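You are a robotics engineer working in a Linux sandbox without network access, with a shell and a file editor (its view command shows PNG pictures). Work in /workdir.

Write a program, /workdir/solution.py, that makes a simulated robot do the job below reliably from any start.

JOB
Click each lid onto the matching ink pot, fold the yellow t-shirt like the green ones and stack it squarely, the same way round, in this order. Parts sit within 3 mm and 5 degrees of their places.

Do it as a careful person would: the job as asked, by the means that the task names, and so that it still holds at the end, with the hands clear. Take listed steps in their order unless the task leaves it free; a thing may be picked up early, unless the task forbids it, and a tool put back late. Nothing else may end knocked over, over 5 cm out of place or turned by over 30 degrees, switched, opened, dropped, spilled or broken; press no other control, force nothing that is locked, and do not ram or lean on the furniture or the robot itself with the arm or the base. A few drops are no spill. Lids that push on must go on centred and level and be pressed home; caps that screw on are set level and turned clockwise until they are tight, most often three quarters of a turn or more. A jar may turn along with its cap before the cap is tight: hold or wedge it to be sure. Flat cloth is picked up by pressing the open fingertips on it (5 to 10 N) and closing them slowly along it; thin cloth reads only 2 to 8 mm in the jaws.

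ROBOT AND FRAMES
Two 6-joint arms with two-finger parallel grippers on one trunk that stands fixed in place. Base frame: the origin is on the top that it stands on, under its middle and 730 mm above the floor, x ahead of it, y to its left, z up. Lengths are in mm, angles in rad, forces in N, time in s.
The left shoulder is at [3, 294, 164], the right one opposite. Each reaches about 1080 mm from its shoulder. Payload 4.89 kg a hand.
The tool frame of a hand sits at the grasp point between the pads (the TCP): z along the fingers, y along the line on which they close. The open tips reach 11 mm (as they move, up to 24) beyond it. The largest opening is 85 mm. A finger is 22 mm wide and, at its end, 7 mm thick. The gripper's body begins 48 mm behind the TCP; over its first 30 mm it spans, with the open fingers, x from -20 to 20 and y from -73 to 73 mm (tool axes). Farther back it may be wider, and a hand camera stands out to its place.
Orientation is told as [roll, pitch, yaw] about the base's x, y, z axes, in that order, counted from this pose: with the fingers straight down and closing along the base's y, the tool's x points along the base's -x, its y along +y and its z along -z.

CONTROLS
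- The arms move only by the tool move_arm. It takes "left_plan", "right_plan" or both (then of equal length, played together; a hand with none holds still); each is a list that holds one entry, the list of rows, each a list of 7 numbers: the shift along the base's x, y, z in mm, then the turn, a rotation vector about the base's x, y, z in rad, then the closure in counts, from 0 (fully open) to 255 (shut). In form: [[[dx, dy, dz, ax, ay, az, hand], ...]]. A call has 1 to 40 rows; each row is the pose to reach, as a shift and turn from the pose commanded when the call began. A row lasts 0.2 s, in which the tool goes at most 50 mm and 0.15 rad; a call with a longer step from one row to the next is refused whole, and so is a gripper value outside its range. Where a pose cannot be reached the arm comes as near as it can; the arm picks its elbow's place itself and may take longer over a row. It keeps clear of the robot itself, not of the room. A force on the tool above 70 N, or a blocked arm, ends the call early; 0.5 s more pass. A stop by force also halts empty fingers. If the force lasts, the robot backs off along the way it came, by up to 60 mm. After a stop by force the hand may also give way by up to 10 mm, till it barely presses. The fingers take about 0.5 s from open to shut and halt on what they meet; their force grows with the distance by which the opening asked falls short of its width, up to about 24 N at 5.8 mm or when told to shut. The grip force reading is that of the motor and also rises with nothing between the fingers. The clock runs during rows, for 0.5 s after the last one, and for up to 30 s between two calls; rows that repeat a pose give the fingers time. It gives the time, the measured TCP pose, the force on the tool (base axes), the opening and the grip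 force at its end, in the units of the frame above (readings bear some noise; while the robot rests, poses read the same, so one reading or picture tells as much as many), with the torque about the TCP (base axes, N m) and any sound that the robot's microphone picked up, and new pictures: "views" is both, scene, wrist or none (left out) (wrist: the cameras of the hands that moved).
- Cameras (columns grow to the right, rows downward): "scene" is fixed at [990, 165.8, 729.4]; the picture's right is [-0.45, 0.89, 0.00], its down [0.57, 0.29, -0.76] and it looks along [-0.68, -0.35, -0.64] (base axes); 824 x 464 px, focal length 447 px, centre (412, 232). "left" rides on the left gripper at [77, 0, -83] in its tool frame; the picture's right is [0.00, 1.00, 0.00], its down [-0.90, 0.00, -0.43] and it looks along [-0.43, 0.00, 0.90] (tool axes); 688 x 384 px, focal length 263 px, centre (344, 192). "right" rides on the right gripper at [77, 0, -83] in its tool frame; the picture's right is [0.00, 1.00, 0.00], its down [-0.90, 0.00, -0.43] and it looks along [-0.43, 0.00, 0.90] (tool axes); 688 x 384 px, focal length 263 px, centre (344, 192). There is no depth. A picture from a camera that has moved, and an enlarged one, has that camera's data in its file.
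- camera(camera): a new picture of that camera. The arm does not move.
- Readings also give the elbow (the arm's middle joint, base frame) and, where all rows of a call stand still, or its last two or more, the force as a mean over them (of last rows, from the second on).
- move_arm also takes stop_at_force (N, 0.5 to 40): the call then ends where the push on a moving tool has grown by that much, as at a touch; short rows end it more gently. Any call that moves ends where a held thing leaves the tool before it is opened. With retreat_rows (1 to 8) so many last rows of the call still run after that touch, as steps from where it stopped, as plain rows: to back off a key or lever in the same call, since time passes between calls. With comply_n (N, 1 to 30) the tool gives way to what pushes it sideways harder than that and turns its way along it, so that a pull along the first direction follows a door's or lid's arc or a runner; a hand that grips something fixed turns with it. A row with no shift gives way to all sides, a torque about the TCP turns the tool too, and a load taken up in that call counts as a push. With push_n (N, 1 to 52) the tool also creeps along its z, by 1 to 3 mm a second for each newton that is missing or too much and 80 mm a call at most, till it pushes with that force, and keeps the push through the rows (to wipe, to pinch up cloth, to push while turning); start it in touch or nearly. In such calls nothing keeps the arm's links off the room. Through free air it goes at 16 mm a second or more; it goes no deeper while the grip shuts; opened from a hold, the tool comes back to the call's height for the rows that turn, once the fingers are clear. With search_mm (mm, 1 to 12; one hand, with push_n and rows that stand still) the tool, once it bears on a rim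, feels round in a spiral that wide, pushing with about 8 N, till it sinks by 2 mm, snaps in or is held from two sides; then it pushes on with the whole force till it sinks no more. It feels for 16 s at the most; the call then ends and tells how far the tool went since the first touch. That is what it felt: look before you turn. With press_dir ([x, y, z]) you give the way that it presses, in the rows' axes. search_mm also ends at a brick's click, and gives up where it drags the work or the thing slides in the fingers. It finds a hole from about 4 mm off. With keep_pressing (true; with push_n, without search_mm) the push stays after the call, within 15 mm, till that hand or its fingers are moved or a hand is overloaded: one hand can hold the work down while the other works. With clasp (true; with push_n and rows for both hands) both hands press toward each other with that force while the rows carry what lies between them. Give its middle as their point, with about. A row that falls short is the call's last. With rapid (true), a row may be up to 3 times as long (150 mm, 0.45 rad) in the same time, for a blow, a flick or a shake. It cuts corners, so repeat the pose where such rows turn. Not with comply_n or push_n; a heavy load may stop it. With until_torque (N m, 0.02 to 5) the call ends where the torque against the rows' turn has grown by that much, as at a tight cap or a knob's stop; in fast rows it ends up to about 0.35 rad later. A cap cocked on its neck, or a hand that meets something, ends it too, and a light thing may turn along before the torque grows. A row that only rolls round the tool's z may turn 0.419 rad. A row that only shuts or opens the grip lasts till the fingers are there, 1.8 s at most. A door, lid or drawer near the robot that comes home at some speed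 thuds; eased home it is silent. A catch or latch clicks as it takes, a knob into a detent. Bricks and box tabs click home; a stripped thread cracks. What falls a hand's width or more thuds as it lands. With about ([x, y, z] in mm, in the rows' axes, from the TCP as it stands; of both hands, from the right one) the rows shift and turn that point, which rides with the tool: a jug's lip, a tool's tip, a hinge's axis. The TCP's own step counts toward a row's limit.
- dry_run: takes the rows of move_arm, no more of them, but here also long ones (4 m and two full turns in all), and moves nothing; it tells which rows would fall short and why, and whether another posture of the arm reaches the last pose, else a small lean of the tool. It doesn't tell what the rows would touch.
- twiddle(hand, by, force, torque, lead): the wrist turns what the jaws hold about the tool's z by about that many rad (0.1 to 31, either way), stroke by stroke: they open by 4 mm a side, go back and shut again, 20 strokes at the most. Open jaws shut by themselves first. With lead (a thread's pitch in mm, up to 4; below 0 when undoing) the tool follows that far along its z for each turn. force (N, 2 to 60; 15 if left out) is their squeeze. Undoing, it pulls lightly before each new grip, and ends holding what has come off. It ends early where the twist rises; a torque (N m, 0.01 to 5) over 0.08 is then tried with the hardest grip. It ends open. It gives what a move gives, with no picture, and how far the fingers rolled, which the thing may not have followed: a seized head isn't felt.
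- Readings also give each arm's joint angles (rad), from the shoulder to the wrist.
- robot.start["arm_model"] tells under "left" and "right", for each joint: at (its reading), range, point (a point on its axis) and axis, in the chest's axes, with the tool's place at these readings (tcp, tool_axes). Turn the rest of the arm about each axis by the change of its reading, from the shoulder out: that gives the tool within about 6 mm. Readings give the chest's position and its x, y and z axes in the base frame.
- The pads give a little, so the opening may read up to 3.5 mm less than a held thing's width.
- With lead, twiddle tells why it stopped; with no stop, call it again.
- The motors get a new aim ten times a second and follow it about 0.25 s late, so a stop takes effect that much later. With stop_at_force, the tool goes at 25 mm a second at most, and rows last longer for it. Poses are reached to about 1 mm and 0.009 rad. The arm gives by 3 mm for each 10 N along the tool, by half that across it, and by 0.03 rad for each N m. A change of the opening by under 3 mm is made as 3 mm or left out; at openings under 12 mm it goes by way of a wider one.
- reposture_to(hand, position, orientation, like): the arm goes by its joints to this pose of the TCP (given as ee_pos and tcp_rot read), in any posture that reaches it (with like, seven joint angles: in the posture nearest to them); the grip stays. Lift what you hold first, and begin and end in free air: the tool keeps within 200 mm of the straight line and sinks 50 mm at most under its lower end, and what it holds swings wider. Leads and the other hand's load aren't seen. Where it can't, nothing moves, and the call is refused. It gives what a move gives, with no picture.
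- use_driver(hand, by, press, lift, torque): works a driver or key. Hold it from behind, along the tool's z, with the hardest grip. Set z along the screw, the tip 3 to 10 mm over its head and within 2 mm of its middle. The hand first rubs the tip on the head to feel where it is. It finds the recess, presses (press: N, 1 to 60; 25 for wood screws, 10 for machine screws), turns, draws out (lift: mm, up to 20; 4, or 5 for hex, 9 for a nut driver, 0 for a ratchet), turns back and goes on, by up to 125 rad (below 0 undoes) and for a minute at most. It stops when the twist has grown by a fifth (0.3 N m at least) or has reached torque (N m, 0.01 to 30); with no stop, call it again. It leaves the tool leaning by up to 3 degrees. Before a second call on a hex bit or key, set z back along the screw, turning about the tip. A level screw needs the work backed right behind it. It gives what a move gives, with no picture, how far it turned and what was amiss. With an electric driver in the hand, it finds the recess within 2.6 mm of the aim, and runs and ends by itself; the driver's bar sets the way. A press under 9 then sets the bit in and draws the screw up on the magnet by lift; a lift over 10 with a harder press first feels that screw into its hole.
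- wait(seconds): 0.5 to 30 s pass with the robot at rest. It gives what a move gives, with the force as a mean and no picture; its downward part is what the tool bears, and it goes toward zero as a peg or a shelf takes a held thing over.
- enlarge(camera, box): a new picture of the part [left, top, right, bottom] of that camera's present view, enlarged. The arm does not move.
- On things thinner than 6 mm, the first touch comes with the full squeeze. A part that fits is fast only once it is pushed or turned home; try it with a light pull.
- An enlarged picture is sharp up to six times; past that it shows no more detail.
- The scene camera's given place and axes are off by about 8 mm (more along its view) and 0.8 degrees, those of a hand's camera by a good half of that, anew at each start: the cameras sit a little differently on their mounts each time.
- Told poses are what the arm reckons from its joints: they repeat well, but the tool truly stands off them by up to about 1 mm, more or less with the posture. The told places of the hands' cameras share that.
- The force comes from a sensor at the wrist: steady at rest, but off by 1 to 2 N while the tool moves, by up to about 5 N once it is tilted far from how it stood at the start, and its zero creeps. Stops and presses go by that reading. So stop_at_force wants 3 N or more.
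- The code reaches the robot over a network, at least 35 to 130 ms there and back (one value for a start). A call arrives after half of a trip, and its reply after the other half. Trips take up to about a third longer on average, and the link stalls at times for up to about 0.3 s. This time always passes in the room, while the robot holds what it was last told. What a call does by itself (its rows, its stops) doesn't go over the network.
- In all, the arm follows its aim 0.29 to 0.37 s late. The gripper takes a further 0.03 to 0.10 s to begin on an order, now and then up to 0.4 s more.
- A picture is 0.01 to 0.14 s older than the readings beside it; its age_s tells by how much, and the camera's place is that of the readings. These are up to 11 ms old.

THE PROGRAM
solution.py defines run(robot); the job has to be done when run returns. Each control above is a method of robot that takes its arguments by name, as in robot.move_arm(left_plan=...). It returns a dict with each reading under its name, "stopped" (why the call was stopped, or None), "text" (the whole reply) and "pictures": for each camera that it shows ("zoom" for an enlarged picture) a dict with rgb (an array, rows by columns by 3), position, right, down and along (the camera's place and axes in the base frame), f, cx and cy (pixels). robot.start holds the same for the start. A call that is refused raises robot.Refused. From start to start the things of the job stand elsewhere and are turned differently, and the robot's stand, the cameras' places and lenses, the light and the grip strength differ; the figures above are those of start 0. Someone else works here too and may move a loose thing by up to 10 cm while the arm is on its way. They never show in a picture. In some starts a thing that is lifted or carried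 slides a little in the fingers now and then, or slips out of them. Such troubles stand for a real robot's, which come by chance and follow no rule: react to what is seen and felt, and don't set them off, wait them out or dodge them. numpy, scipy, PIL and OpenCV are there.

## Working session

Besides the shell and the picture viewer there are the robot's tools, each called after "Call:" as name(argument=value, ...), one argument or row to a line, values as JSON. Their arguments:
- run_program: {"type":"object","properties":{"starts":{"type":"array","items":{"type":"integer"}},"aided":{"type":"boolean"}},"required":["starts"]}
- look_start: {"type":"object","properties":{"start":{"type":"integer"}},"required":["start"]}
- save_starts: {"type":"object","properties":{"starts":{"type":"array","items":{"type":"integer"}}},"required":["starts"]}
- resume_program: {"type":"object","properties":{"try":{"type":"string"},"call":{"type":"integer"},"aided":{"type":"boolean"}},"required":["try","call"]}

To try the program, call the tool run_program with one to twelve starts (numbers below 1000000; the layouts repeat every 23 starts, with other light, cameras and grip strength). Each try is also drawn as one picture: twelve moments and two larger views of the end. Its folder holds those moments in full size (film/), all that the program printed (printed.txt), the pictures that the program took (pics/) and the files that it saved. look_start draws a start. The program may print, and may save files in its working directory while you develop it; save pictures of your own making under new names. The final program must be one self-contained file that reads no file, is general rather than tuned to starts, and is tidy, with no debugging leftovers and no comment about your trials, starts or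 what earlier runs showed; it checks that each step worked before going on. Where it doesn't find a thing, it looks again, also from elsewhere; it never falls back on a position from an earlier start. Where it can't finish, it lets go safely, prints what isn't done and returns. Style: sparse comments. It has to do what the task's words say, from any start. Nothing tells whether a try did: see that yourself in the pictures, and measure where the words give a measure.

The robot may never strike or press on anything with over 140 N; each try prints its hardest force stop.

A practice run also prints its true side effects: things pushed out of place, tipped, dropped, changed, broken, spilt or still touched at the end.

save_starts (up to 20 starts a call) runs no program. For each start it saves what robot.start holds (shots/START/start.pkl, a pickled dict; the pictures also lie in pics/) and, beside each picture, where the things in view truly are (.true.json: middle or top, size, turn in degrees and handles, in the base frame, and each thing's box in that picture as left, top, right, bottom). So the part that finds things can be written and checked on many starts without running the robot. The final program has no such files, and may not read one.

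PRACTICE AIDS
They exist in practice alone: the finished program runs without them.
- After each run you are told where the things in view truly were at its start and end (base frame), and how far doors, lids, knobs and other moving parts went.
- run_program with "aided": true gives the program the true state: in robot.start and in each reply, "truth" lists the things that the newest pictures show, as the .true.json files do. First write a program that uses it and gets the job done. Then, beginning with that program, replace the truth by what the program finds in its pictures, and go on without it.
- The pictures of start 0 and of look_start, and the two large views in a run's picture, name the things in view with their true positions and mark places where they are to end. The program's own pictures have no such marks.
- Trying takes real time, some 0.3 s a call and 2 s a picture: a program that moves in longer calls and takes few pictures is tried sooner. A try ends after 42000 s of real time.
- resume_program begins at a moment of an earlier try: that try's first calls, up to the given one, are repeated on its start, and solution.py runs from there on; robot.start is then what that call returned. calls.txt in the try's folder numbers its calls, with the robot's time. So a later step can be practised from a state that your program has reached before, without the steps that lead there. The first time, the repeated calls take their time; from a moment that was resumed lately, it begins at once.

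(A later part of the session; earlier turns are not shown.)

View /workdir/tmp/a.png

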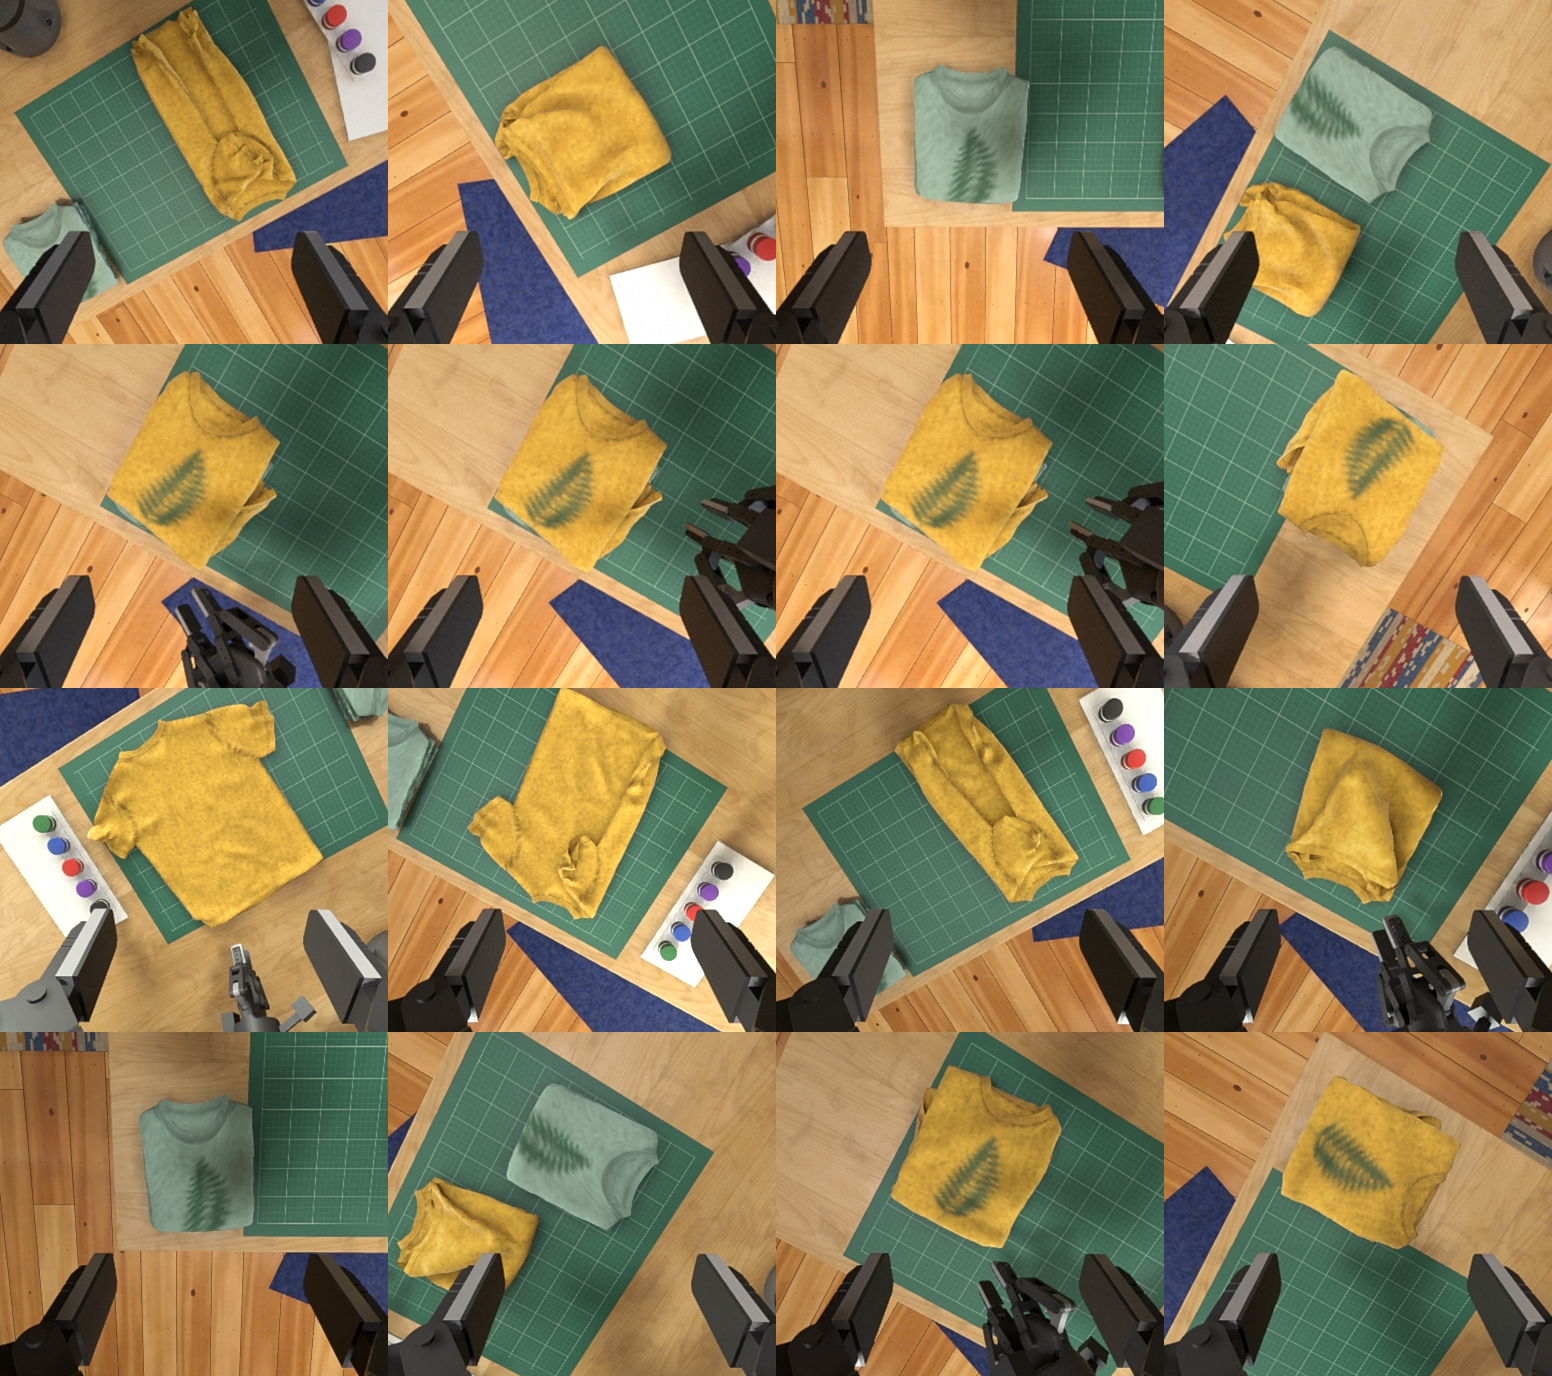

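```bash
cd /workdir/tmp && cat zz.py; python zz.py 052 halfway; for s in 192 194 196 201 197 198; do echo == $s; grep -A7 "\] strip" ../runs/052_start$s/log.txt | cut -c1-330 | sed 's/np.float64//g; s/array//g'; done
```

```text
# zz.py RUN tag [H] [starts]
import cv2,glob,sys,numpy as np
run,tag=sys.argv[1:3]; H=int(sys.argv[3]) if len(sys.argv)>3 else 250
ims=[]
for d in sorted(glob.glob('../runs/%s_start*'%run),key=lambda d:int(d.split('start')[-1])):
    if len(sys.argv)>4 and d.split('start')[-1] not in sys.argv[4].split(','): continue
    for t in tag.split(','):
        fs=sorted(glob.glob(d+'/z_*%s.png'%t))
        if not fs: continue
        im=cv2.imread(fs[0]); h,w=im.shape[:2]; im=cv2.resize(im[:,(w-h)//2:(w+h)//2],(H,H),interpolation=cv2.INTER_AREA)
        cv2.putText(im,d.split('start')[-1],(3,13),0,.45,(255,255,255),1); ims.append(im)
cols=1500//H; ims+=[0*ims[0]]*(-len(ims)%cols)
cv2.imwrite('a.png',np.vstack([np.hstack(ims[i:i+cols]) for i in range(0,len(ims),cols)]))
== 192
[2339] strip 434.3205734255855 194.10971639993798 {1: ((96.3671377840642), (435.07350304350257)), -1: ((-97.35546379255251), (417.43483751172516))}
[2340] ready 2.70454475797745
[2617] pinch {'right': (([ 1. ,  0.3, -0.3,  1. ]), ([ 323.1, -307.9,    8.4]), 3.2), 'left': (([0. , 0.6, 0.6, 1. ]), ([ 337. , -135.7,    2.6]), 2.0)} []
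[2695] move True {'right': (([ 415.8, -298.9,  125.7]), 3.2, ([-0.5,  0.8, -2.1])), 'left': (([ 422.2, -134.2,  127.2]), 2.0, ([ 1.1, -0.9, -1.7]))} []
[2724] move True {'right': (([ 415.9, -301.7,  125.6]), 3.2, ([-0.7,  1. , -1.7])), 'left': (([ 422. , -131.2,  126.8]), 2.0, ([ 0.9, -1.2, -1.3]))} []
[2857] move True {'right': (([ 698.7, -291. ,   27. ]), 3.2, ([-0.5,  0.9, -1.9])), 'left': (([ 676.7, -126.4,   26.9]), 2.0, ([ 2.1, -0.4, -2.4]))} []
[2913] look 11 half t=435 0.0 {'top_z': 56.0, 'own_corners': [[721.0, -248.0, 6.0], [683.0, -152.0, 23.0], [608.0, -209.0, 7.0], [639.0, -169.0, 17.0]], 'lies_open': 0.28, 'neck': [716.0, -211.0, 2.0]}
[2913] bundle 223.68978073270029 190.0999203536749 {1: ((97.42447931824938), (204.46108686041046)), -1: ((-98.73192995677694), (215.4590542252379))}
== 194
[3833] strip 431.92913973958764 174.17630156637145 {1: ((93.24934476833751), (424.1169548688672)), -1: ((-65.26301660538125), (426.2385411530887))}
[3836] ready 4.263742522500596
[3927] pinch {'right': (([ 1. ,  0.3, -0.3,  1. ]), ([ 178. , -224.2,    8.5]), 3.2), 'left': (([0. , 0.6, 0.3, 1. ]), ([202. , -90.9,   4.5]), 2.9)} []
[4010] move True {'right': (([ 266.6, -232.1,  125.7]), 3.2, ([0.2, 0.3, 0.6])), 'left': (([ 290.1, -102.6,  127.4]), 2.9, ([-1.3,  0.6, -1.5]))} []
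[4058] move True {'right': (([ 264.6, -242.6,  125.6]), 3.2, ([1.1, 1.8, 0.5])), 'left': (([291.9, -92.5, 127.3]), 2.9, ([-1.7, -1.2, -1.4]))} []
[4234] move True {'right': (([ 527.8, -278.8,   27.8]), 2.9, ([1.6, 1.9, 0.6])), 'left': (([ 558.4, -134.3,   27.3]), 2.9, ([-2.2,  0.3, -0.4]))} []
[4306] look 14 half t=506 0.0 {'top_z': 49.0, 'own_corners': [[547.0, -281.0, 37.0], [577.0, -175.0, 5.0], [467.0, -223.0, 7.0], [501.0, -168.0, 19.0]], 'lies_open': 0.26, 'neck': [572.0, -211.0, 2.0]}
[4306] bundle 216.07123109327856 186.30420882701037 {1: ((93.36373877297007), (189.4774791653504)), -1: ((-91.705051433566), (210.54660950706713))}
== 196
[3187] strip 431.4080893188007 177.71398641034182 {1: ((83.72993802570367), (427.22203526349676)), -1: ((-86.57965611103415), (411.7637851753749))}
[3190] ready 5.609730467237505
[3322] pinch {'right': (([ 1. ,  0.3, -0.3,  1. ]), ([ 296.1, -312.5,    8.4]), 2.3), 'left': (([0. , 0.6, 0.3, 1. ]), ([ 283.1, -165.3,    3.8]), 3.1)} []
[3404] move True {'right': (([ 383.1, -288.6,  125.7]), 2.3, ([-0.5,  0.6, -0.8])), 'left': (([ 362.8, -148.4,  125.8]), 2.7, ([-0.9, -0.5, -1.2]))} []
[3428] move True {'right': (([ 383.5, -294.8,  125.6]), 2.3, ([-0.3,  0.8, -0.8])), 'left': (([ 361.9, -142.7,  126.2]), 2.7, ([-0.7, -0.5, -0.8]))} []
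[3503] move True {'right': (([ 649.7, -239.4,   27.3]), 2.3, ([-1.2, -0.3, -1.4])), 'left': (([604. , -95.7,  26. ]), 2.7, ([-1.1,  0.3, -0.2]))} []
[3549] look 12 half t=553 0.0 {'top_z': 46.0, 'own_corners': [[686.0, -191.0, 4.0], [632.0, -131.0, 16.0], [547.0, -197.0, 8.0], [553.0, -132.0, 19.0]], 'lies_open': 0.27, 'neck': [662.0, -163.0, 2.0]}
[3549] bundle 221.61982418190956 183.40916476870814 {1: ((89.56094406137754), (205.92437596114414)), -1: ((-95.77336605720369), (212.87509570726093))}
== 201
[4431] strip 434.91968767714576 187.80901806830417 {1: ((72.73486569936402), (435.49906486016437)), -1: ((-78.92481919977696), (426.098966590501))}
[4431] ready 2.377378777603387
[4742] pinch {'right': (([ 1. , -0.3, -0.3,  0.5]), ([ 411. , -314.4,    5.6]), 3.3), 'left': (([0. , 0.3, 0.6, 1. ]), ([ 395.1, -197.7,    3.1]), 3.9)} []
[4831] move True {'right': (([ 503.6, -294.3,  127.8]), 2.7, ([0.7, 0.8, 0. ])), 'left': (([ 482.3, -178. ,  126.2]), 3.6, ([-0.3,  0.2, -1.1]))} []
[4866] move True {'right': (([ 506.2, -310.4,  127.7]), 2.7, ([0.7, 0.7, 0.2])), 'left': (([ 479.2, -162.2,  126.2]), 3.6, ([-0.1, -0.2, -0.6]))} []
[4983] move True {'right': (([ 784.5, -250. ,   27.8]), 2.7, ([0.9, 1.1, 0.6])), 'left': (([ 740.1, -106.1,   26.8]), 3.6, ([-0.8,  0.9, -0.3]))} []
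[5005] look 16 half t=573 0.0 {'top_z': 55.0, 'own_corners': [[794.0, -246.0, 24.0], [766.0, -132.0, 6.0], [704.0, -189.0, 17.0], [678.0, -176.0, 15.0]], 'lies_open': 0.27, 'neck': [787.0, -179.0, 2.0]}
[5005] bundle 225.22786171059658 188.03328517006776 {1: ((95.64003540624104), (218.8286028039362)), -1: ((-99.35496336921621), (208.80131940522708))}
== 197
[2893] strip 438.7671892901168 185.84417418790053 {1: ((94.54929542604862), (434.7998419561403)), -1: ((-99.416719011995), (419.81362481480636))}
[2893] ready 3.0588516885723664
[3136] pinch {'right': (([ 1. ,  0.3, -0.3,  1. ]), ([ 287.7, -270.5,    7. ]), 2.4), 'left': (([0. , 0.6, 0.6, 0.5]), ([ 326.1, -103.6,    4.5]), 3.2)} []
[3179] move True {'right': (([ 381.9, -276.8,  126.5]), 2.4, ([-0.7,  1. , -0.8])), 'left': (([ 412. , -114.2,  128. ]), 2.7, ([ 0.2,  0.1, -0.7]))} []
[3294] move True {'right': (([ 661.1, -311.5,   28.2]), 2.4, ([-0.7,  2.2, -0.8])), 'left': (([ 668.6, -152.5,   28.5]), 2.7, ([ 0.2, -0.1, -0.1]))} []
[3370] look 10 half t=480 0.0 {'top_z': 38.0, 'own_corners': [[678.0, -288.0, 8.0], [697.0, -177.0, 13.0], [591.0, -234.0, 19.0], [615.0, -183.0, 16.0]], 'lies_open': 0.26, 'neck': [693.0, -236.0, 2.0]}
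[3370] bundle 215.61813255852803 182.72180686499212 {1: ((92.0053076600021), (207.146811998405)), -1: ((-90.82962640555769), (205.656402556689))}
[3374] pile 0.83 [ 608.  -586.3] 2.1 [([610.0, -588.0], 4.0), ([609.0, -594.0], 2.0)]
== 198
[2644] strip 436.9501956229383 171.14834155239026 {1: ((81.15743972650822), (433.64932097087717)), -1: ((-84.21651122849467), (430.4176670724479))}
[2645] ready 2.7160568885676333
[2772] pinch {'right': (([ 1. ,  0. , -0.3,  1. ]), ([ 332.6, -248.1,    3. ]), 3.7), 'left': (([0. , 0.6, 0.6, 0.5]), ([ 350.4, -112.3,    3.8]), 4.3)} []
[2863] move True {'right': (([ 426.2, -253.5,  127.9]), 3.1, ([-0.1, -0.1, -1.5])), 'left': (([ 441. , -120.3,  127. ]), 4.0, ([-0.6,  0.6, -0.8]))} []
[2901] move True {'right': (([ 425.6, -259.9,  128. ]), 3.1, ([ 0. ,  0.8, -1.6])), 'left': (([ 441.7, -114.2,  126.9]), 4.0, ([-0.3,  0.8, -0.8]))} []
[3061] move True {'right': (([ 704.8, -286.6,   29.1]), 3.1, ([ 0.5,  0.6, -1.5])), 'left': (([ 714.9, -142.7,   27. ]), 4.0, ([-0.9,  0.7, -0.3]))} []
[3109] look 12 half t=454 0.0 {'top_z': 38.0, 'own_corners': [[728.0, -234.0, 4.0], [731.0, -187.0, 4.0], [655.0, -230.0, 20.0], [658.0, -162.0, 16.0]], 'lies_open': 0.25, 'neck': [735.0, -206.0, 2.0]}
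[3109] bundle 217.0723847040432 171.81442545648508 {1: ((87.80296051524735), (208.19477053664556)), -1: ((-86.9252061682109), (209.3919057283418))}
```

View /workdir/tmp/a.png

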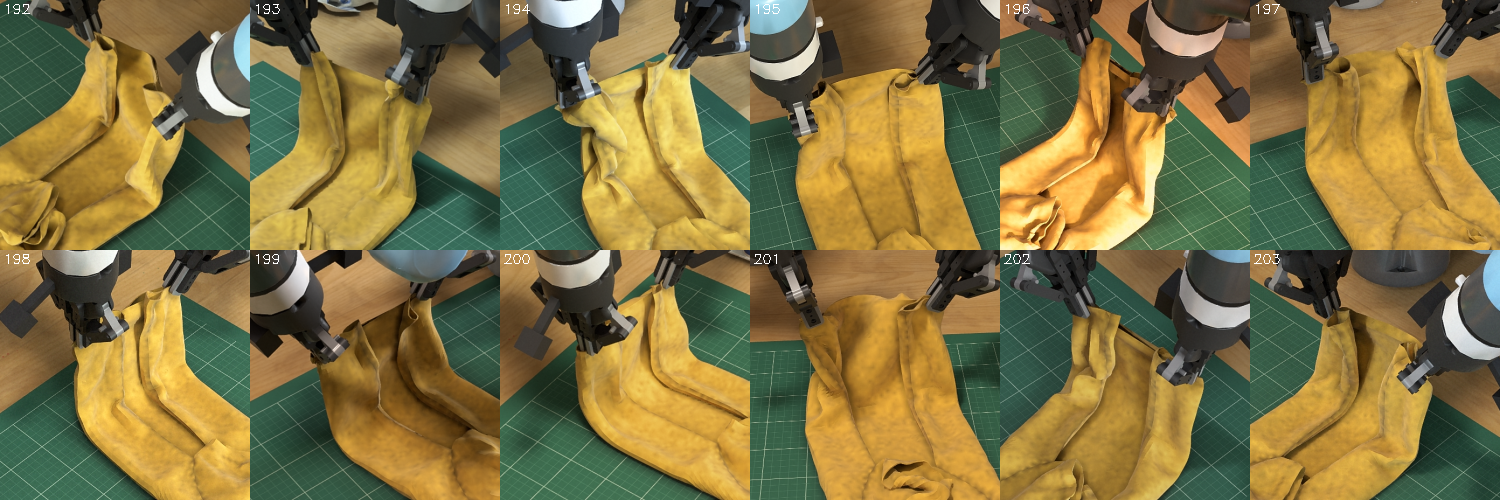

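```bash
cd /workdir && ls && ls src old tmp && wc -l src/*.py && cat build.sh clean.sh && diff -r src old/src_053
```

```text
build.sh
clean.sh
lib.py
lsum.py
mont.py
old
pics
runs
shots
solution.py
src
start0
tmp
old:
b_ink_v1.py
body.py
c_lids_v1.py
core.py
kin.py
lib.py
solution_053.py
src_028
src_031
src_032
src_033
src_036
src_037
src_038
src_044
src_045
src_052
src_053
src_pre049
src_prewrap
vis.py

src:
a_geo.py
b_ink.py
body.py
c_lids.py
core.py
d_see.py
dev.py
e1.py
e2.py
e3.py
e4.py
e5.py
e6.py
e7.py
e_hands.py
f_shirt.py
g_job.py
h_run.py
kin.py
l1.py
l2.py
l3.py
l4.py
l5.py
l6.py
vis.py
x1.py
x10.py
x11.py
x12.py
x13.py
x14.py
x15.py
x2.py
x3.py
x4.py
x5.py
x6.py
x7.py
x8.py
x9.py
xdev.py

tmp:
a.png
a26.png
b.png
b204.png
b211.png
bd.py
bg.py
bt.py
bv.py
c1.py
c2.py
c3.py
c4.py
cal.pkl
cal12.pkl
cal13.pkl
cal15.pkl
cal17.pkl
clean.py
clean_before.py
clip.py
d1.py
en.py
ends_053.txt
ex.py
fa.py
fe.py
fit.py
fit2.py
fm.py
fp.py
ft.py
gp.py
grid.py
km.py
lay.py
layouts.pkl
lg.sh
lint.py
m.png
m0.png
m1.png
m1.txt
m2.png
m2.txt
m3.png
mf.py
mk.py
mock.py
ms.py
mv.py
o.py
o1.txt
o2.txt
pc.py
pc2.py
pf.py
pk.py
pl.py
pole.py
pr.py
pr2.py
pv.py
res.sh
rewrap.py
sc.py
seq.py
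sf.py
sm.py
sq.py
st.py
t1.py
t10.py
t11.py
t12.py
t2.py
t3.py
t4.py
t5.py
t6.py
t7.py
t8.py
t9.py
tn.py
top.py
tp.py
tz.py
un.py
y2.py
yk.py
yk0.pkl
yk1.pkl
zz.py
   476 src/a_geo.py
   201 src/b_ink.py
    30 src/body.py
   420 src/c_lids.py
   105 src/core.py
   368 src/d_see.py
    55 src/dev.py
    17 src/e1.py
    14 src/e2.py
    20 src/e3.py
    23 src/e4.py
    13 src/e5.py
    68 src/e6.py
    21 src/e7.py
   238 src/e_hands.py
   168 src/f_shirt.py
   604 src/g_job.py
    37 src/h_run.py
    53 src/kin.py
    33 src/l1.py
    35 src/l2.py
    25 src/l3.py
     3 src/l4.py
    52 src/l5.py
    25 src/l6.py
    17 src/vis.py
    54 src/x1.py
    14 src/x10.py
     4 src/x11.py
     5 src/x12.py
    13 src/x13.py
    20 src/x14.py
    13 src/x15.py
    68 src/x2.py
    96 src/x3.py
    36 src/x4.py
    44 src/x5.py
    16 src/x6.py
    46 src/x7.py
    73 src/x8.py
    21 src/x9.py
    46 src/xdev.py
  3690 total
#!/bin/bash
cd /workdir
cat src/a_geo.py src/b_ink.py src/c_lids.py src/d_see.py src/e_hands.py $(ls src/f_*.py src/g_*.py src/h_*.py 2>/dev/null) > lib.py
cat lib.py src/dev.py "$@" > solution.py
echo "def say(*a): print(*a)" >> lib.py
python -m pyflakes solution.py 2>/dev/null
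python -c "import ast;ast.parse(open('/workdir/solution.py').read())"
#!/bin/bash
cd /workdir
cat src/a_geo.py src/b_ink.py src/c_lids.py src/d_see.py src/e_hands.py src/f_shirt.py src/g_job.py src/h_run.py | grep -v '# dev$' > ${1:-solution.py}
python -c "import ast,sys;ast.parse(open('${1:-solution.py}').read())"
wc ${1:-solution.py}
diff -r src/f_shirt.py old/src_053/f_shirt.py
5c5
< HALF, FOLD = 90.0, 230.0  # how far the creases lie from the shirt's middle line and from its neck
---
> HALF, FOLD = 91.0, 226.0  # how far the creases lie from the shirt's middle line and from its neck
diff -r src/g_job.py old/src_053/g_job.py
396,399d395
<             # the other side makes up half of what this crease lies off its line
<             across, down = lie.local(shirt.points * [1, 1, 0])
<             crease = np.median([extent(s * across, down, row)[1] for row in range(60, 400, 40)])
<             lie = Lie(lie.spot(s * np.clip(crease - HALF, -20, 20) / 2, 0.0), lie.angle)
476d471
<         allowed = 7 if np.ptp(lie.local(shirt.outline)[0]) > Pile.width + 21 else 13
478c473
<         return out > allowed and self.push(at(face, Pile.top - 4), toward, out + 4, opening=24.0) > 0
---
>         return out > 13 and self.push(at(face, Pile.top - 4), toward, out + 4, opening=24.0) > 0
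482c477
<         goal = Lie(pile.lie.spot(4.5, 5 - length / 2) + shift, pile.lie.angle)
---
>         goal = Lie(pile.lie.spot(2.5, 4 - length / 2) + shift, pile.lie.angle)
```

```bash
cd /workdir && cat src/f_shirt.py && sed -n 1,330p src/g_job.py
```

```text
# ---------------------------------------------------------------- the shirt's ways

HALF, FOLD = 90.0, 230.0  # how far the creases lie from the shirt's middle line and from its neck
CUFF_SPAN = 447.0
BITE, INSET = 34.0, 17.0  # how far from the end and from the side a corner is pinched
SCOOP = -0.03


def lay_ways(picks, facing, end, angle, over, hang, span, skews=(0, 0), short=0.0):
    """Two hands' stops that lift the cloth by two points and draw it out over the table toward an end.

    With over, the hands go on across where the cloth lay. With short, they come down so much sooner and steeper."""
    d, middle = level(angle), at(np.mean(picks, 0), 0)
    later = facing + wrap(angle + np.pi * (not over) - facing)
    apart = min(norm(picks[0] - picks[1]) / 2, span / 2 - 40)
    run = hang + 55 - short
    drawn = ((0, hang + 30, 0.3), (35, hang - 5, 0.3), (110, hang - 55, 0.3), (hang - 75, 145, 0.3), (run, 12, 0.6))
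    ways = []
    for pick, skew in zip(picks, skews):
        side, sign = np.sign((pick - middle) @ level(facing + np.pi / 2)), 1 if over else -1
        first, across = side * level(facing + np.pi / 2), side * level(later + np.pi / 2)
        mid = (facing + later) / 2
        ways.append([
            stop(pick, pick[2], facing + skew),
            stop((pick + middle + apart * first) / 2, 0.45 * hang, facing + skew / 2),
            stop((middle + end - run * d) / 2 + side * apart * level(mid + np.pi / 2), hang + 20, mid, 0.15 * sign),
            stop(end - run * d + apart * across, hang + 30, later, 0.3 * sign),
            *(stop(end + (s - run) * d + span / 2 * across, z, later, tilt * sign) for s, z, tilt in drawn)])
    return ways


def steered(picks, lie, goal, distance):
    """Where a left and a right point go when the shirt is drawn so far toward its hem and a little onto a goal."""
    middle, half = picks.mean(0) + distance * lie.down, (picks[0] - picks[1]) / 2
    aside = np.clip(lie.local(middle)[0] - goal.local(middle)[0], -abs(distance) / 4, abs(distance) / 4)
    most = 0.4 * abs(distance) / norm(half)
    swing = np.clip(wrap(heading(goal.left) - heading(half)), -most, most)
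    return middle + aside * goal.left + np.outer([1, -1], turn(swing * Z) @ half)


def drag_ways(picks, ends, inward, lift=16.0):
    """Stops that draw the cloth over the table by an edge."""
    return [[stop(pick + u * (end - pick), z, heading(inward), tilt)
             for u, z, tilt in ((0, 0, SCOOP), (0.12, lift, -0.2), (0.8, lift, -0.4), (1, 8, -0.6))]
            for pick, end in zip(picks, ends)]


def sleeve_ways(lie, cuffs):
    """Stops that draw both sleeves out flat."""
    ways = []
    for s in (1, -1):
        facing = heading(-s * lie.left)
        start, end = (p - 28 * s * lie.left + 10 * lie.down for p in (cuffs[s], lie.spot(s * CUFF[0], CUFF[1])))
        ways.append([stop(start, 0, facing), stop(start, 12, facing, -0.15), stop(end, 8, facing, -0.45)])
    return ways


def side_way(pick, inward, distance, z, skew):
    """Stops that fold a point of one side in."""
    way = arc(pick, pick + distance * inward, heading(inward), 0.37 * distance + 7, z, 0.6)
    way[:, 3] += np.linspace(skew, 0.6 * skew, len(way))
    way[0, 4] = SCOOP
    return way


def half_ways(lie, corners, slide, scoop):
    """Stops that take the strip by the hem's corners, draw it on by some mm, and bring the hem to the shoulders."""
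    half, ways = (corners[1][0] - corners[-1][0]) / 2, []
    for s, (across, down) in corners.items():
        pick, end = lie.spot(across - s * INSET, down - 32), lie.spot(s * (half - INSET), 2 * FOLD + 10 - down + slide)
        way = arc(pick + slide * lie.down, end, lie.angle + np.pi, 135, 26, 0.6)
        ways.append([stop(pick, 0, way[0, 3], scoop), *[way[0] + [0, 0, 14, 0, 0]] * (slide > 0), *way[1:]])
    return ways


def stack_ways(lie, corners, goal, top):
    """Stops that lift the folded shirt by its fold and draw it over the pile, with its neck onto a goal."""
    sign = 1 if lie.down @ goal.down < 0 else -1
    floor, hang, facing = top * (sign < 0), (corners[1][1] + corners[-1][1]) / 2 - 3, lie.angle + np.pi
    later = facing + wrap(goal.angle - facing, np.pi)
    drawn = ((hang + 48, hang + top + 10, 0), (hang + 48, hang - 10, 0.1), (hang + 25, hang - 30, 0.15),
             (hang - 15, hang + top - 90, 0.25), (0.45 * hang, top + 75, 0.45), (20, top + 26, 0.6), (0, top + 13, 0.6))
    ways = []
    for s, (across, down) in corners.items():
        pick, end = lie.spot(across - INSET * s, down - BITE), goal.spot(sign * (INSET * s - across), down - BITE + 9)
        ways.append([stop(pick, floor, facing), stop(pick - 0.25 * hang * lie.down, 0.62 * hang + floor, facing),
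                     stop(pick - 0.6 * hang * lie.down, hang + top + 10, facing),
                     *(stop(end - back * goal.down, z, later, sign * tilt) for back, z, tilt in drawn)])
    return ways


class Table:
    """Where cloth may lie: on and behind the mat, clear of the pile, the pots and the robot."""

    def __init__(self, mat, pots):
        middle, angle, self.length, self.width = mat
        angle += np.pi / 2 if level(angle + np.pi / 2) @ (middle - BASES["right"] / 2) > 0 else -np.pi / 2
        self.axes, self.front = Lie(middle, angle), self.width / 2
        self.pots, self.pile = np.array(pots).reshape(-1, 3), None

    def things(self, shift=0.0):
        """The pots and the pile, this perhaps shifted, as capsules."""
        pile, z = self.pile, self.pile.top / 2
        across = np.linspace(-1, 1, 5) * (pile.width / 2 - z + 5)
        ends = [np.vstack([pile.lie.spot(across, 0 * across + s * (pile.length / 2 - z + 7)) + shift + z * Z,
                           self.pots * [1, 1, 0] + (21 + s) * Z]) for s in (1, -1)]
        return *ends, np.r_[[z] * 5, [25.0] * len(self.pots)]

    def hold(self, tip, outward, inset):
        """Where fingers can go down on a tip of the cloth, at the height of what bears it there; None if nowhere."""
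        for point in tip - np.arange(inset, 50, 4)[:, None] * outward:
            beside = self.pile.distance(point)
            if (abs(beside) > 28 and self.axes.local(point)[1] < self.front - 15
                    and all(norm((point - pot)[:2]) > 62 for pot in self.pots)):
                return at(point, self.pile.top * (beside < 0))
        return None

    def clearance(self, points):
        across, ahead = self.axes.local(points)
        spare = [self.front - 8 - ahead, ahead + self.width / 2 + 260,
                 self.length / 2 + 35 - across, self.length / 2 + 60 + across,
                 self.pile.distance(points) - 20, norm(points[..., :2]) - 75]
        spare += [norm((points - base)[..., :2]) - 100 for base in BASES.values()]
        spare += [norm((points - pot)[..., :2]) - 50 for pot in self.pots]
        return np.min(spare, 0)

    def places(self, shape, grips, turns):
        """Lies in which a shape is clear and both arms are likely to reach some points, the best first."""
        offsets = np.stack(np.meshgrid(np.arange(-160, 181, 10.0), np.arange(-260, 121, 10.0)), -1).reshape(-1, 2)
        middles = self.axes.spot(*offsets.T)
        found = []
        for angle in self.axes.angle + np.array(turns):
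            lie = Lie(-shape[:, 1].mean() * level(angle), angle)
            spare = self.clearance(middles[:, None] + lie.spot(*shape.T)).min(1)
            points = (middles[:, None] + lie.spot(*grips.T))[..., :2]
            reach = np.stack([norm(points - base[:2]) for base in BASES.values()] + [norm(points) + 60])
            cost = (np.maximum(20 - spare, 0) / 18) ** 2 + ((np.maximum(360 - reach, 0) / 110) ** 2).sum(0).max(1)
            cost += ((np.maximum(reach[:2] - 780, 0) / 160) ** 2).sum(0).max(1)
            cost[spare < -2] = np.inf
            for _ in range(3):
                k = cost.argmin()
                if np.isfinite(cost[k]):
                    found.append((cost[k], Lie(middles[k] + lie.neck, angle)))
                cost[norm(middles - middles[k]) < 45] = np.inf
        return sorted(found, key=lambda place: place[0])

    def within_reach(self, tip, outward, middle):
        """A free spot that both hands reach, to which a short drag draws a tip out of a heap."""
        spots = self.axes.spot(*np.mgrid[-400:400:10.0, -400:300:10.0].reshape(2, -1))
        reach = [norm((spots - base)[:, :2]) for base in BASES.values()]
        excess = np.max([np.max(reach, 0) - 880, 310 - np.min(reach, 0),
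                         60 - self.clearance(spots), 290 - norm(spots - middle)], 0)
        return spots[np.argmin(norm(spots - tip - 60 * outward) + 5 * np.maximum(excess, 0))]

    def ahead(self, shirt):
        """How far a shirt may still be drawn toward the table's far edge."""
        return self.front - 15 - self.axes.local(shirt.outline)[1].max()

    def brink(self, lie, beyond):
        """Where the middle line of some axes passes the table's edge by so many mm."""
        return lie.spot(0, (self.front + beyond - self.axes.local(lie.neck)[1]) / (lie.down @ self.axes.down))


def both_sides(points):
    points = along(np.array(points, float), np.arange(0, len(points) - 0.9, 1 / 3))
    return np.vstack([points, points * [-1, 1]])


# ---------------------------------------------------------------- the shirt

FLAT = both_sides([*SHAPE, (0, HEM[1])])
HUNG = both_sides([(0, 0), (250, 0), (250, 45), (180, 75), (180, 400), (0, 400)])
OUT_OF_REACH = 60.0
SPREADING_TRIES, FOLDING_TRIES = 30, 3


def cheapest(choices, enough=1.5):
    """The best of some (extra cost, function that plans a pinch), which are tried in their order."""
    best, least = None, np.inf
    for extra, plan, *purpose in sorted(choices, key=lambda choice: choice[0]):
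        if least < extra + enough or np.isinf(extra):
            break
        choice = plan()
        if choice.cost + extra < least:
            best, least = choice, choice.cost + extra
            best.purpose = purpose and purpose[0]
    return best, least


class Shirt:
    def __init__(self, arms, pots):
        self.arms, self.pots = arms, pots
        self.table = self.spot = self.held = self.fetched = self.home = self.stacked = None
        self.goals, self.tries = [], iter(range(SPREADING_TRIES))

    def plan(self, ways, shift=0.0, **options):
        return partial(pinch, self.arms, self.table.things(shift), *ways, **options)

    def ready(self, choices):
        """Brings the hands over the cloth for the best of some pinches that they can do; gives that pinch or None."""
        for _ in range(4):
            grip, _ = cheapest(choices)
            say('ready', _)  # dev
            if grip is None or grip.approach():
                return grip
        return None

    # looking

    def picture(self, spot, distance, radius, hands=HANDS):
        hand = self.arms.view(at(spot, 0), distance, hands, radius=radius) or "scene"
        pic = self.arms.picture(hand)
        return {**pic, "robot": robot_pixels(self.arms, hand, pic)}

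    def look(self, distance=570, radius=230, z=5.0, folded=False):
        """The shirt's outline, seen whole if that can be done."""
        best = None
        for attempt in range(4):
            hands = HANDS if attempt % 2 else HANDS[::-1]
            pic = self.picture(self.spot, distance + 40 * attempt, radius + 25 * attempt, hands)
            shirt = find_shirt(pic, self.spot, z=z, folded=folded)
            devlook(self, pic, shirt)  # dev
            if shirt is None:
                seen = find_shirt(self.arms.picture("scene"), self.table.axes.neck, 650, 15.0)
                self.spot = self.table.axes.spot(350 * (attempt - 1), -150) if seen is None else seen.middle
                continue
            self.spot = shirt.middle
            best = shirt if best is None or shirt.cut < best.cut else best
            if best.cut < 25:
                break
        if best is None:
            raise Unfinished("the yellow shirt was not found")
        return best

    def look_pile(self, *spots):
        """Finds the pile near some spots, or near where it is reckoned to be."""
        best, most = None, 0.55
        for spot in spots or self.table.pile.lie.neck + 150 * np.vstack([0 * Z, RING[::20]]):
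            for distance in (470, 500, 540):
                pic = self.picture(spot, distance, 150, HANDS[::-1])
                fit, lie = find_pile(pic, spot)
                devpile(self, fit, lie, pic)  # dev
                fit, spot = min(fit, 1.05 - min(norm(lie.neck - spot), 90) / 200), lie.neck
                if fit > most:
                    best, most = lie, fit
                if not 0.3 < fit < 0.7:
                    break
            if most >= 0.7:
                break
        if best is None:
            raise Unfinished("the pile of green shirts was not found")
        self.table.pile = Pile(best)
        return best.neck

    def survey(self):
        scene = self.arms.picture("scene")
        mat = find_mat(scene)
        spots = [at(spot, 0) for spot in ((450, -250), (450, 200), (250, -600))]
        spot = mat.middle if mat else spots.pop(0)
        for _ in range(4):
            pic = self.picture(spot, 560, 270)
            mat = find_mat(pic, spot)
            if mat and norm(mat.middle - spot) < 70:
                break
            spot = mat.middle if mat else spots.pop(0) if spots else spot
        else:
            raise Unfinished("the table could not be made out")
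        self.table = table = Table(rectangle(mat.outline), self.pots)
        _, inner, outer = find_edges(pic, table.axes, table.width / 2)
        table.front = inner + np.clip(outer - inner, 10, 60)
        say('table', table.axes.neck, np.degrees(table.axes.angle), table.length, table.width, inner, outer)  # dev
        self.home = self.look_pile(*(table.axes.spot(*spot) for spot in ((-350, 90), (-350, -200), (0, 0), (350, 0))))
        seen = find_shirt(scene, table.axes.neck, 650, 30.0)
        self.spot = seen.middle if seen else table.axes.neck
        self.choose_goals()

    def choose_goals(self):
        """Ranks the places at which the shirt could be folded."""
        table = self.table
        turns = np.radians([0, 7, 14, 21, -7])
        places = [(cost + 8 * abs(skew), goal) for skew in turns
                  for cost, goal in table.places(FLAT, both_sides([(200, 125), (135, 420)]), [np.pi - skew])[:2]]
        self.goals = sorted(((cost + self.fold_cost(goal), goal) for cost, goal in places), key=lambda goal: goal[0])
        say('goals', [(round(c, 1), g.neck[:2], round(np.degrees(g.angle - table.axes.angle))) for c, g in self.goals])  # dev

    def fold_cost(self, lie):
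        hems = [{s: (s * (HALF + more / 2), HEM[1] + more) for s in (1, -1)} for more in (0, 14)]
        cost, at_worst = (cheapest(self.half_choices(lie, corners))[1] for corners in hems)
        cost = 0.7 * cost + 0.3 * min(at_worst, cost + 20)
        for s in (-1, 1):
            if np.isfinite(cost):
                cuff, hem = lie.spot(s * CUFF[0], CUFF[1]), lie.spot(s * HEM[0], HEM[1])
                cost += cheapest(self.side_choices(lie, s, cuff, hem, 14.0), 3)[1]
        return min(cost, OUT_OF_REACH)

    # spreading

    def fetch(self, shirt, tip, outward):
        """Draws one tip of a heap out toward the middle of the table."""
        radial, spot = heading(tip - shirt.middle), self.table.hold(tip, outward, 12)
        tip, floor = spot + 12 * outward, spot[2]
        goal = self.table.within_reach(at(tip, 0), outward, shirt.middle)
        goal = goal + 20 * unit(self.table.axes.spot(100, 40) - goal)
        choices = []
        for skew in (0, 0.3, -0.3, 0.7, -0.7):
            first = radial - 1.13 + skew
            pick = tip - 12 * level(radial + 0.1) - 4 * level(first)
            near = pick + 0.15 * (goal - pick)
            via = (near + goal) / 2
            for base in BASES.values():
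                via = via + max(0.0, 260 - norm((via - base)[:2])) * unit(at(via - base, 0))
            for share in (0.6, 0.2):
                last = first + share * wrap(heading(goal - shirt.middle) - radial)
                way = [stop(pick, floor, first), stop(near, floor + 64, first),
                       stop(via, floor + 80, (first + last) / 2), stop(goal, 12, last)]
                choices.append((8 * abs(skew) + 5 * (0.6 - share), self.plan([way], opening=30, sweep=0)))
        grip = self.ready(choices)
        if grip is None:
            raise Unfinished("the shirt is out of reach")
        if grip.take():
            grip.move(25)
            self.fetched = at(grip.tips(grip.hands[0]), 0) + 20 * unit(goal - shirt.middle)
            self.spot = (goal + shirt.middle) / 2
        grip.release(34)

    def hang_and_lay(self, grip, most):
        """Lifts, draws the edge between the hands taut, and lays the cloth; true if both hands kept hold of it."""
        self.fetched = None
        if not (grip.take() and grip.move(40, 3) and (width := grip.stretch(most)) and grip.holding()):
            if grip.trail and grip.holders():
                self.fetched = at(grip.ways[grip.holders()[0]][0], 0)
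            say('note', 'LOST')  # dev
            grip.undo()
            return False
        say('span', width, most)  # dev
        devpeek(self, 'hang', (grip.tips("left") + grip.tips("right")) / 2 - 200 * Z)  # dev
        grip.widen(width - (2 if width > most - 2 else 8))
        grip.move(18, 6, finish=True)
        laid = grip.move(20, finish=True)
        self.held = [at(grip.tips(h), 0) for h in HANDS]
        self.spot = at(np.mean([way[[4, -1], :2] for way in grip.ways.values()], (0, 1)), 0)
        grip.release()
        return laid

    def by_cuffs(self, picks, span):
        """Lays the shirt on its front, its neck where it is to be, and draws out the rest by the hem."""
        facing, choices = heading(picks[0] - picks[1]) - np.pi / 2, []
        for cost, goal in (goal for goal in self.goals if abs(wrap(goal[1].angle + np.pi - facing)) < 2.3):
            end = goal.spot(-22, max(-40.0, goal.local(self.table.brink(goal, -50))[1]))
            for a, b in product((0, 0.6, -0.6), (0, 0.7, -0.7)):
                ways = lay_ways(picks, facing, end, goal.angle + np.pi, True, 325, span, (a, b), short=70.0)
                plan = self.plan(ways, opening=34, sweep=0, inward=0.3, strict=5.0)
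                choices.append((cost + 3 * abs(a) + 3 * abs(b), plan, goal))
        grip = self.ready(choices)
        if grip and self.hang_and_lay(grip, span) and norm(self.held[0] - self.held[1]) > span - 35:
            goal = grip.purpose
            shirt = self.look(500, 200)
            edge = shirt.outline * [1, 1, 0]
            across, down = goal.local(edge)
            across = across - goal.local(shirt.middle)[0]
            hem = {s: edge[np.argmax(s * across + 1.5 * down - 999 * (s * across > HEM[0] + 30))] for s in (1, -1)}
            below = goal.local(np.array([hem[1], hem[-1]]))[1] - down.min()
            say('note', 'T%.0f,%.0f,%.0f' % ((hem[1] - hem[-1]) @ goal.left, *below))  # dev
            if 215 < (hem[1] - hem[-1]) @ goal.left < 380 and below.min() > 120:
                self.draw_back(goal, goal, hem, min(260.0, HEM[1] + 90 - below.mean()), 100)
        return bool(grip)

    def by_edge(self, picks, span, most, neck=None, **options):
        """Lays the shirt out by any two points, if it can toward where it is to be folded.

        neck is, if known, where its neck would point if it were laid on its front with no turn of the hands."""
        facing = heading(picks[0] - picks[1]) + np.pi / 2
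        aside = self.table.places(HUNG, both_sides([(span / 2, 20), (span / 2, 380)]), np.arange(-4, 5) * 0.65)
        ends = [(cost, goal.spot(0, HEM[1] - 24), goal.angle) for cost, goal in self.goals[:5]]
        ends += [(cost + self.goals[0][0] + 12, lie.neck, lie.angle + np.pi) for cost, lie in aside]
        choices, best = [], self.goals[0][1]
        for (cost, end, angle), over in product(ends, (True, False)):
            swing = wrap(angle + np.pi * (not over) - facing)
            off = wrap(angle - best.angle, np.pi) / 5 if neck is None else wrap(neck + swing - best.angle - np.pi)
            if abs(swing) < 2.2:
                ways = lay_ways(picks, facing, end, angle, over, 415, span)
                choices.append((cost + 2 * abs(swing) + 25 * abs(off), self.plan(ways, inward=0.3, **options)))
        grip = self.ready(choices)
        if grip:
            say('note', 'E')  # dev
            self.hang_and_lay(grip, most)
        return bool(grip)

    def by_tips(self, shirt):
        """Takes a crumpled shirt by two of its tips, or first draws one of them out."""
        table, axes = self.table, self.table.axes
        for tips in (shirt.tips(), [(p, unit(p - shirt.middle), 0.1) for p in shirt.outline[::20]]):
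            tips = [tip for tip in tips if table.hold(*tip[:2], 24) is not None]
            if tips:
                break
        fetched, held, self.fetched, self.held = self.fetched, self.held, None, None
        if fetched is not None:
            first = min(tips, key=lambda tip: norm(tip[0] - fetched))
            second = max((tip for tip in tips if norm(tip[0] - first[0]) > 220),
                         key=lambda tip: unit(tip[0] - first[0]) @ axes.down, default=None)
            second and devpair(self, (first, second))  # dev
            if second and self.by_cuffs([table.hold(*first[:2], 16), table.hold(*second[:2], 24)], CUFF_SPAN):
                return
        if fetched is not None or held:
            for pair in likely_pairs(shirt, tips, held)[:4]:
                devpair(self, pair)  # dev
                picks = [table.hold(*tip[:2], 20) for tip in pair]
                if self.by_edge(picks, np.clip(norm(pair[0][0] - pair[1][0]), 300, 430), 450, opening=46, sweep=0):
                    return
        self.fetch(shirt, *max(tips, key=lambda tip: tip[0] @ (axes.down + 0.15 * axes.left) + 200 * tip[2])[:2])

    def drag(self, choices):
        grip = self.ready([(extra, self.plan(ways, inward=0.2, strict=1.0)) for extra, ways in choices])
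        if grip:
            if grip.take() and grip.move(16):
                self.spot = self.spot + 0.6 * at(np.mean([way[-1] - way[0] for way in grip.ways.values()], 0), 0)
            grip.release()
        return bool(grip)

    def draw_back(self, lie, goal, hem, wanted, least):
        """Draws the shirt toward the robot by its hem, which unrolls what is turned under; true if there was room."""
        picks = np.array([hem[s] - 24 * s * lie.left - 24 * lie.down for s in (1, -1)])
        ends = {d: steered(picks, lie, goal, d) + np.outer([2, -2], goal.left)
                for d in np.arange(wanted, min(wanted, least) - 1, -20)}
        say('draw', wanted)  # dev
        return self.drag([((wanted - d) / 8, drag_ways(picks, end, -lie.down))
                          for d, end in ends.items() if self.table.clearance(end + 24 * lie.down).min() > -15])

    def draw_on(self, lie, goal, shirt, distance, lift=16.0, apart=210.0):
        """Draws the shirt away from the robot by its shoulders, which opens a pleat; true if the hands could do it."""
        across, down = lie.local(shirt.points * [1, 1, 0])
        picks = np.array([lie.spot(u, extent(down, across, u)[0] + 24) for u in (apart / 2, -apart / 2)])
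        distance = min(distance, self.table.ahead(shirt))
        say('forward', distance)  # dev
        ends = [(extra, steered(picks, lie, goal, -share * distance)) for extra, share in ((0, 1), (6, 0.7))]
        return distance > 15 and self.drag([(extra, drag_ways(picks, end, lie.down, lift)) for extra, end in ends])

    def smooth_sleeves(self, body):
        grip = self.ready([(0, self.plan(sleeve_ways(body.lie, body.cuff)))])
        if grip:
            if grip.take() and grip.move(40, 1):
                grip.move(8, ramp=1, stop_at_force=3.5)
            grip.release()
        return bool(grip)

    def flatten(self, body, drags):
        """One more pull at a shirt that lies on its front; false if none is needed or none can be made."""
        shirt, lie, ahead = body.shirt, body.lie, self.table.ahead(body.shirt)
        cost, goal = min(self.goals, key=lambda goal: goal[0] + 40 * abs(wrap(goal[1].angle - lie.angle)))
        behind = lie.local(shirt.outline)[1].min() + 8 - lie.local(goal.neck)[1]
        draw_on, draw_back = partial(self.draw_on, lie, goal, shirt), partial(self.draw_back, lie, goal, body.hem)
        if body.flat(drags):
            excess = self.fold_cost(lie) - cost
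            say('note', 'X%.0f' % excess)  # dev
            if excess < (2 if abs(behind) > 18 else 12):
                return False
            if behind < -18:
                return draw_back(-behind, 20)
            return behind > 18 and draw_on(behind) or excess > 12 and draw_back(120, 20)
        lift = np.clip(0.6 * body.short, 16, 110)
        if body.rough < 9 or body.short > 130:
            wanted = body.short + 30
            drawn = ahead > 0.7 * wanted and draw_on(max(wanted, behind), lift)
            return drawn or draw_back(max(wanted + 10 - ahead, 40), 30)
        wanted = 2 * (max(body.short, 0) + body.rough) + 15
        return draw_back(wanted, 0.6 * wanted if ahead > 50 else 30) or draw_on(wanted, lift)

    def lay_anew(self, body):
        """Lays the shirt again by its cuffs, in two steps where it has to be turned far, or else by its hem."""
        shirt, lie, face_down = body.shirt, body.lie, not body.shows_print
        neck = lie.angle + np.pi * face_down
        sides = (-1, 1) if face_down else (1, -1)
        cuffs = [self.table.hold(body.cuff[s], shirt.outward(body.cuff[s]), 22) for s in sides]
        if body.has_cuffs and all(cuff is not None for cuff in cuffs):
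            if (self.by_cuffs(cuffs, CUFF_SPAN + 15)
                    or self.by_edge(cuffs, CUFF_SPAN, CUFF_SPAN, neck, opening=36, sweep=0)):
                return True
        hem = [body.hem[s] - 18 * s * lie.left - 28 * lie.down for s in (1, -1)]
        return body.has_hem and self.by_edge(hem, 284, 350, neck if body.short < 135 else None, opening=44)

    def spread(self):
        """Lays the shirt out flat on its front, with its neck away from the robot."""
        smoothed, shorts, view = False, [], (420, 130, 12.0)
        for _ in self.tries:
            shirt, view = self.look(*(view if self.fetched is None else (450, 170, 8.0))), ()
            body = Body(shirt)
            lie = body.lie
            say('body', round(body.fit, 2), np.round([body.short, body.rough]), body.print, np.round(body.wings), shirt.area, lie.neck[:2], round(np.degrees(wrap(lie.angle - self.table.axes.angle - np.pi))))  # dev
            body.has_cuffs and not body.has_hem and say('note', 'Y' + 'P' * int(body.shows_print))  # dev
            if body.has_hem and not body.shows_print and body.short < 200 and lie.down @ self.table.axes.down < -0.8:
                self.fetched = None
                stuck = len(shorts) > 5 or len(shorts) > 1 and body.short > max(shorts[-2] - 12, 40)
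                if not stuck and self.flatten(body, len(shorts)):
                    shorts.append(body.short)
                    continue
                if body.flat() and self.fold_cost(lie) < max(OUT_OF_REACH, self.goals[0][0] + 1):
```

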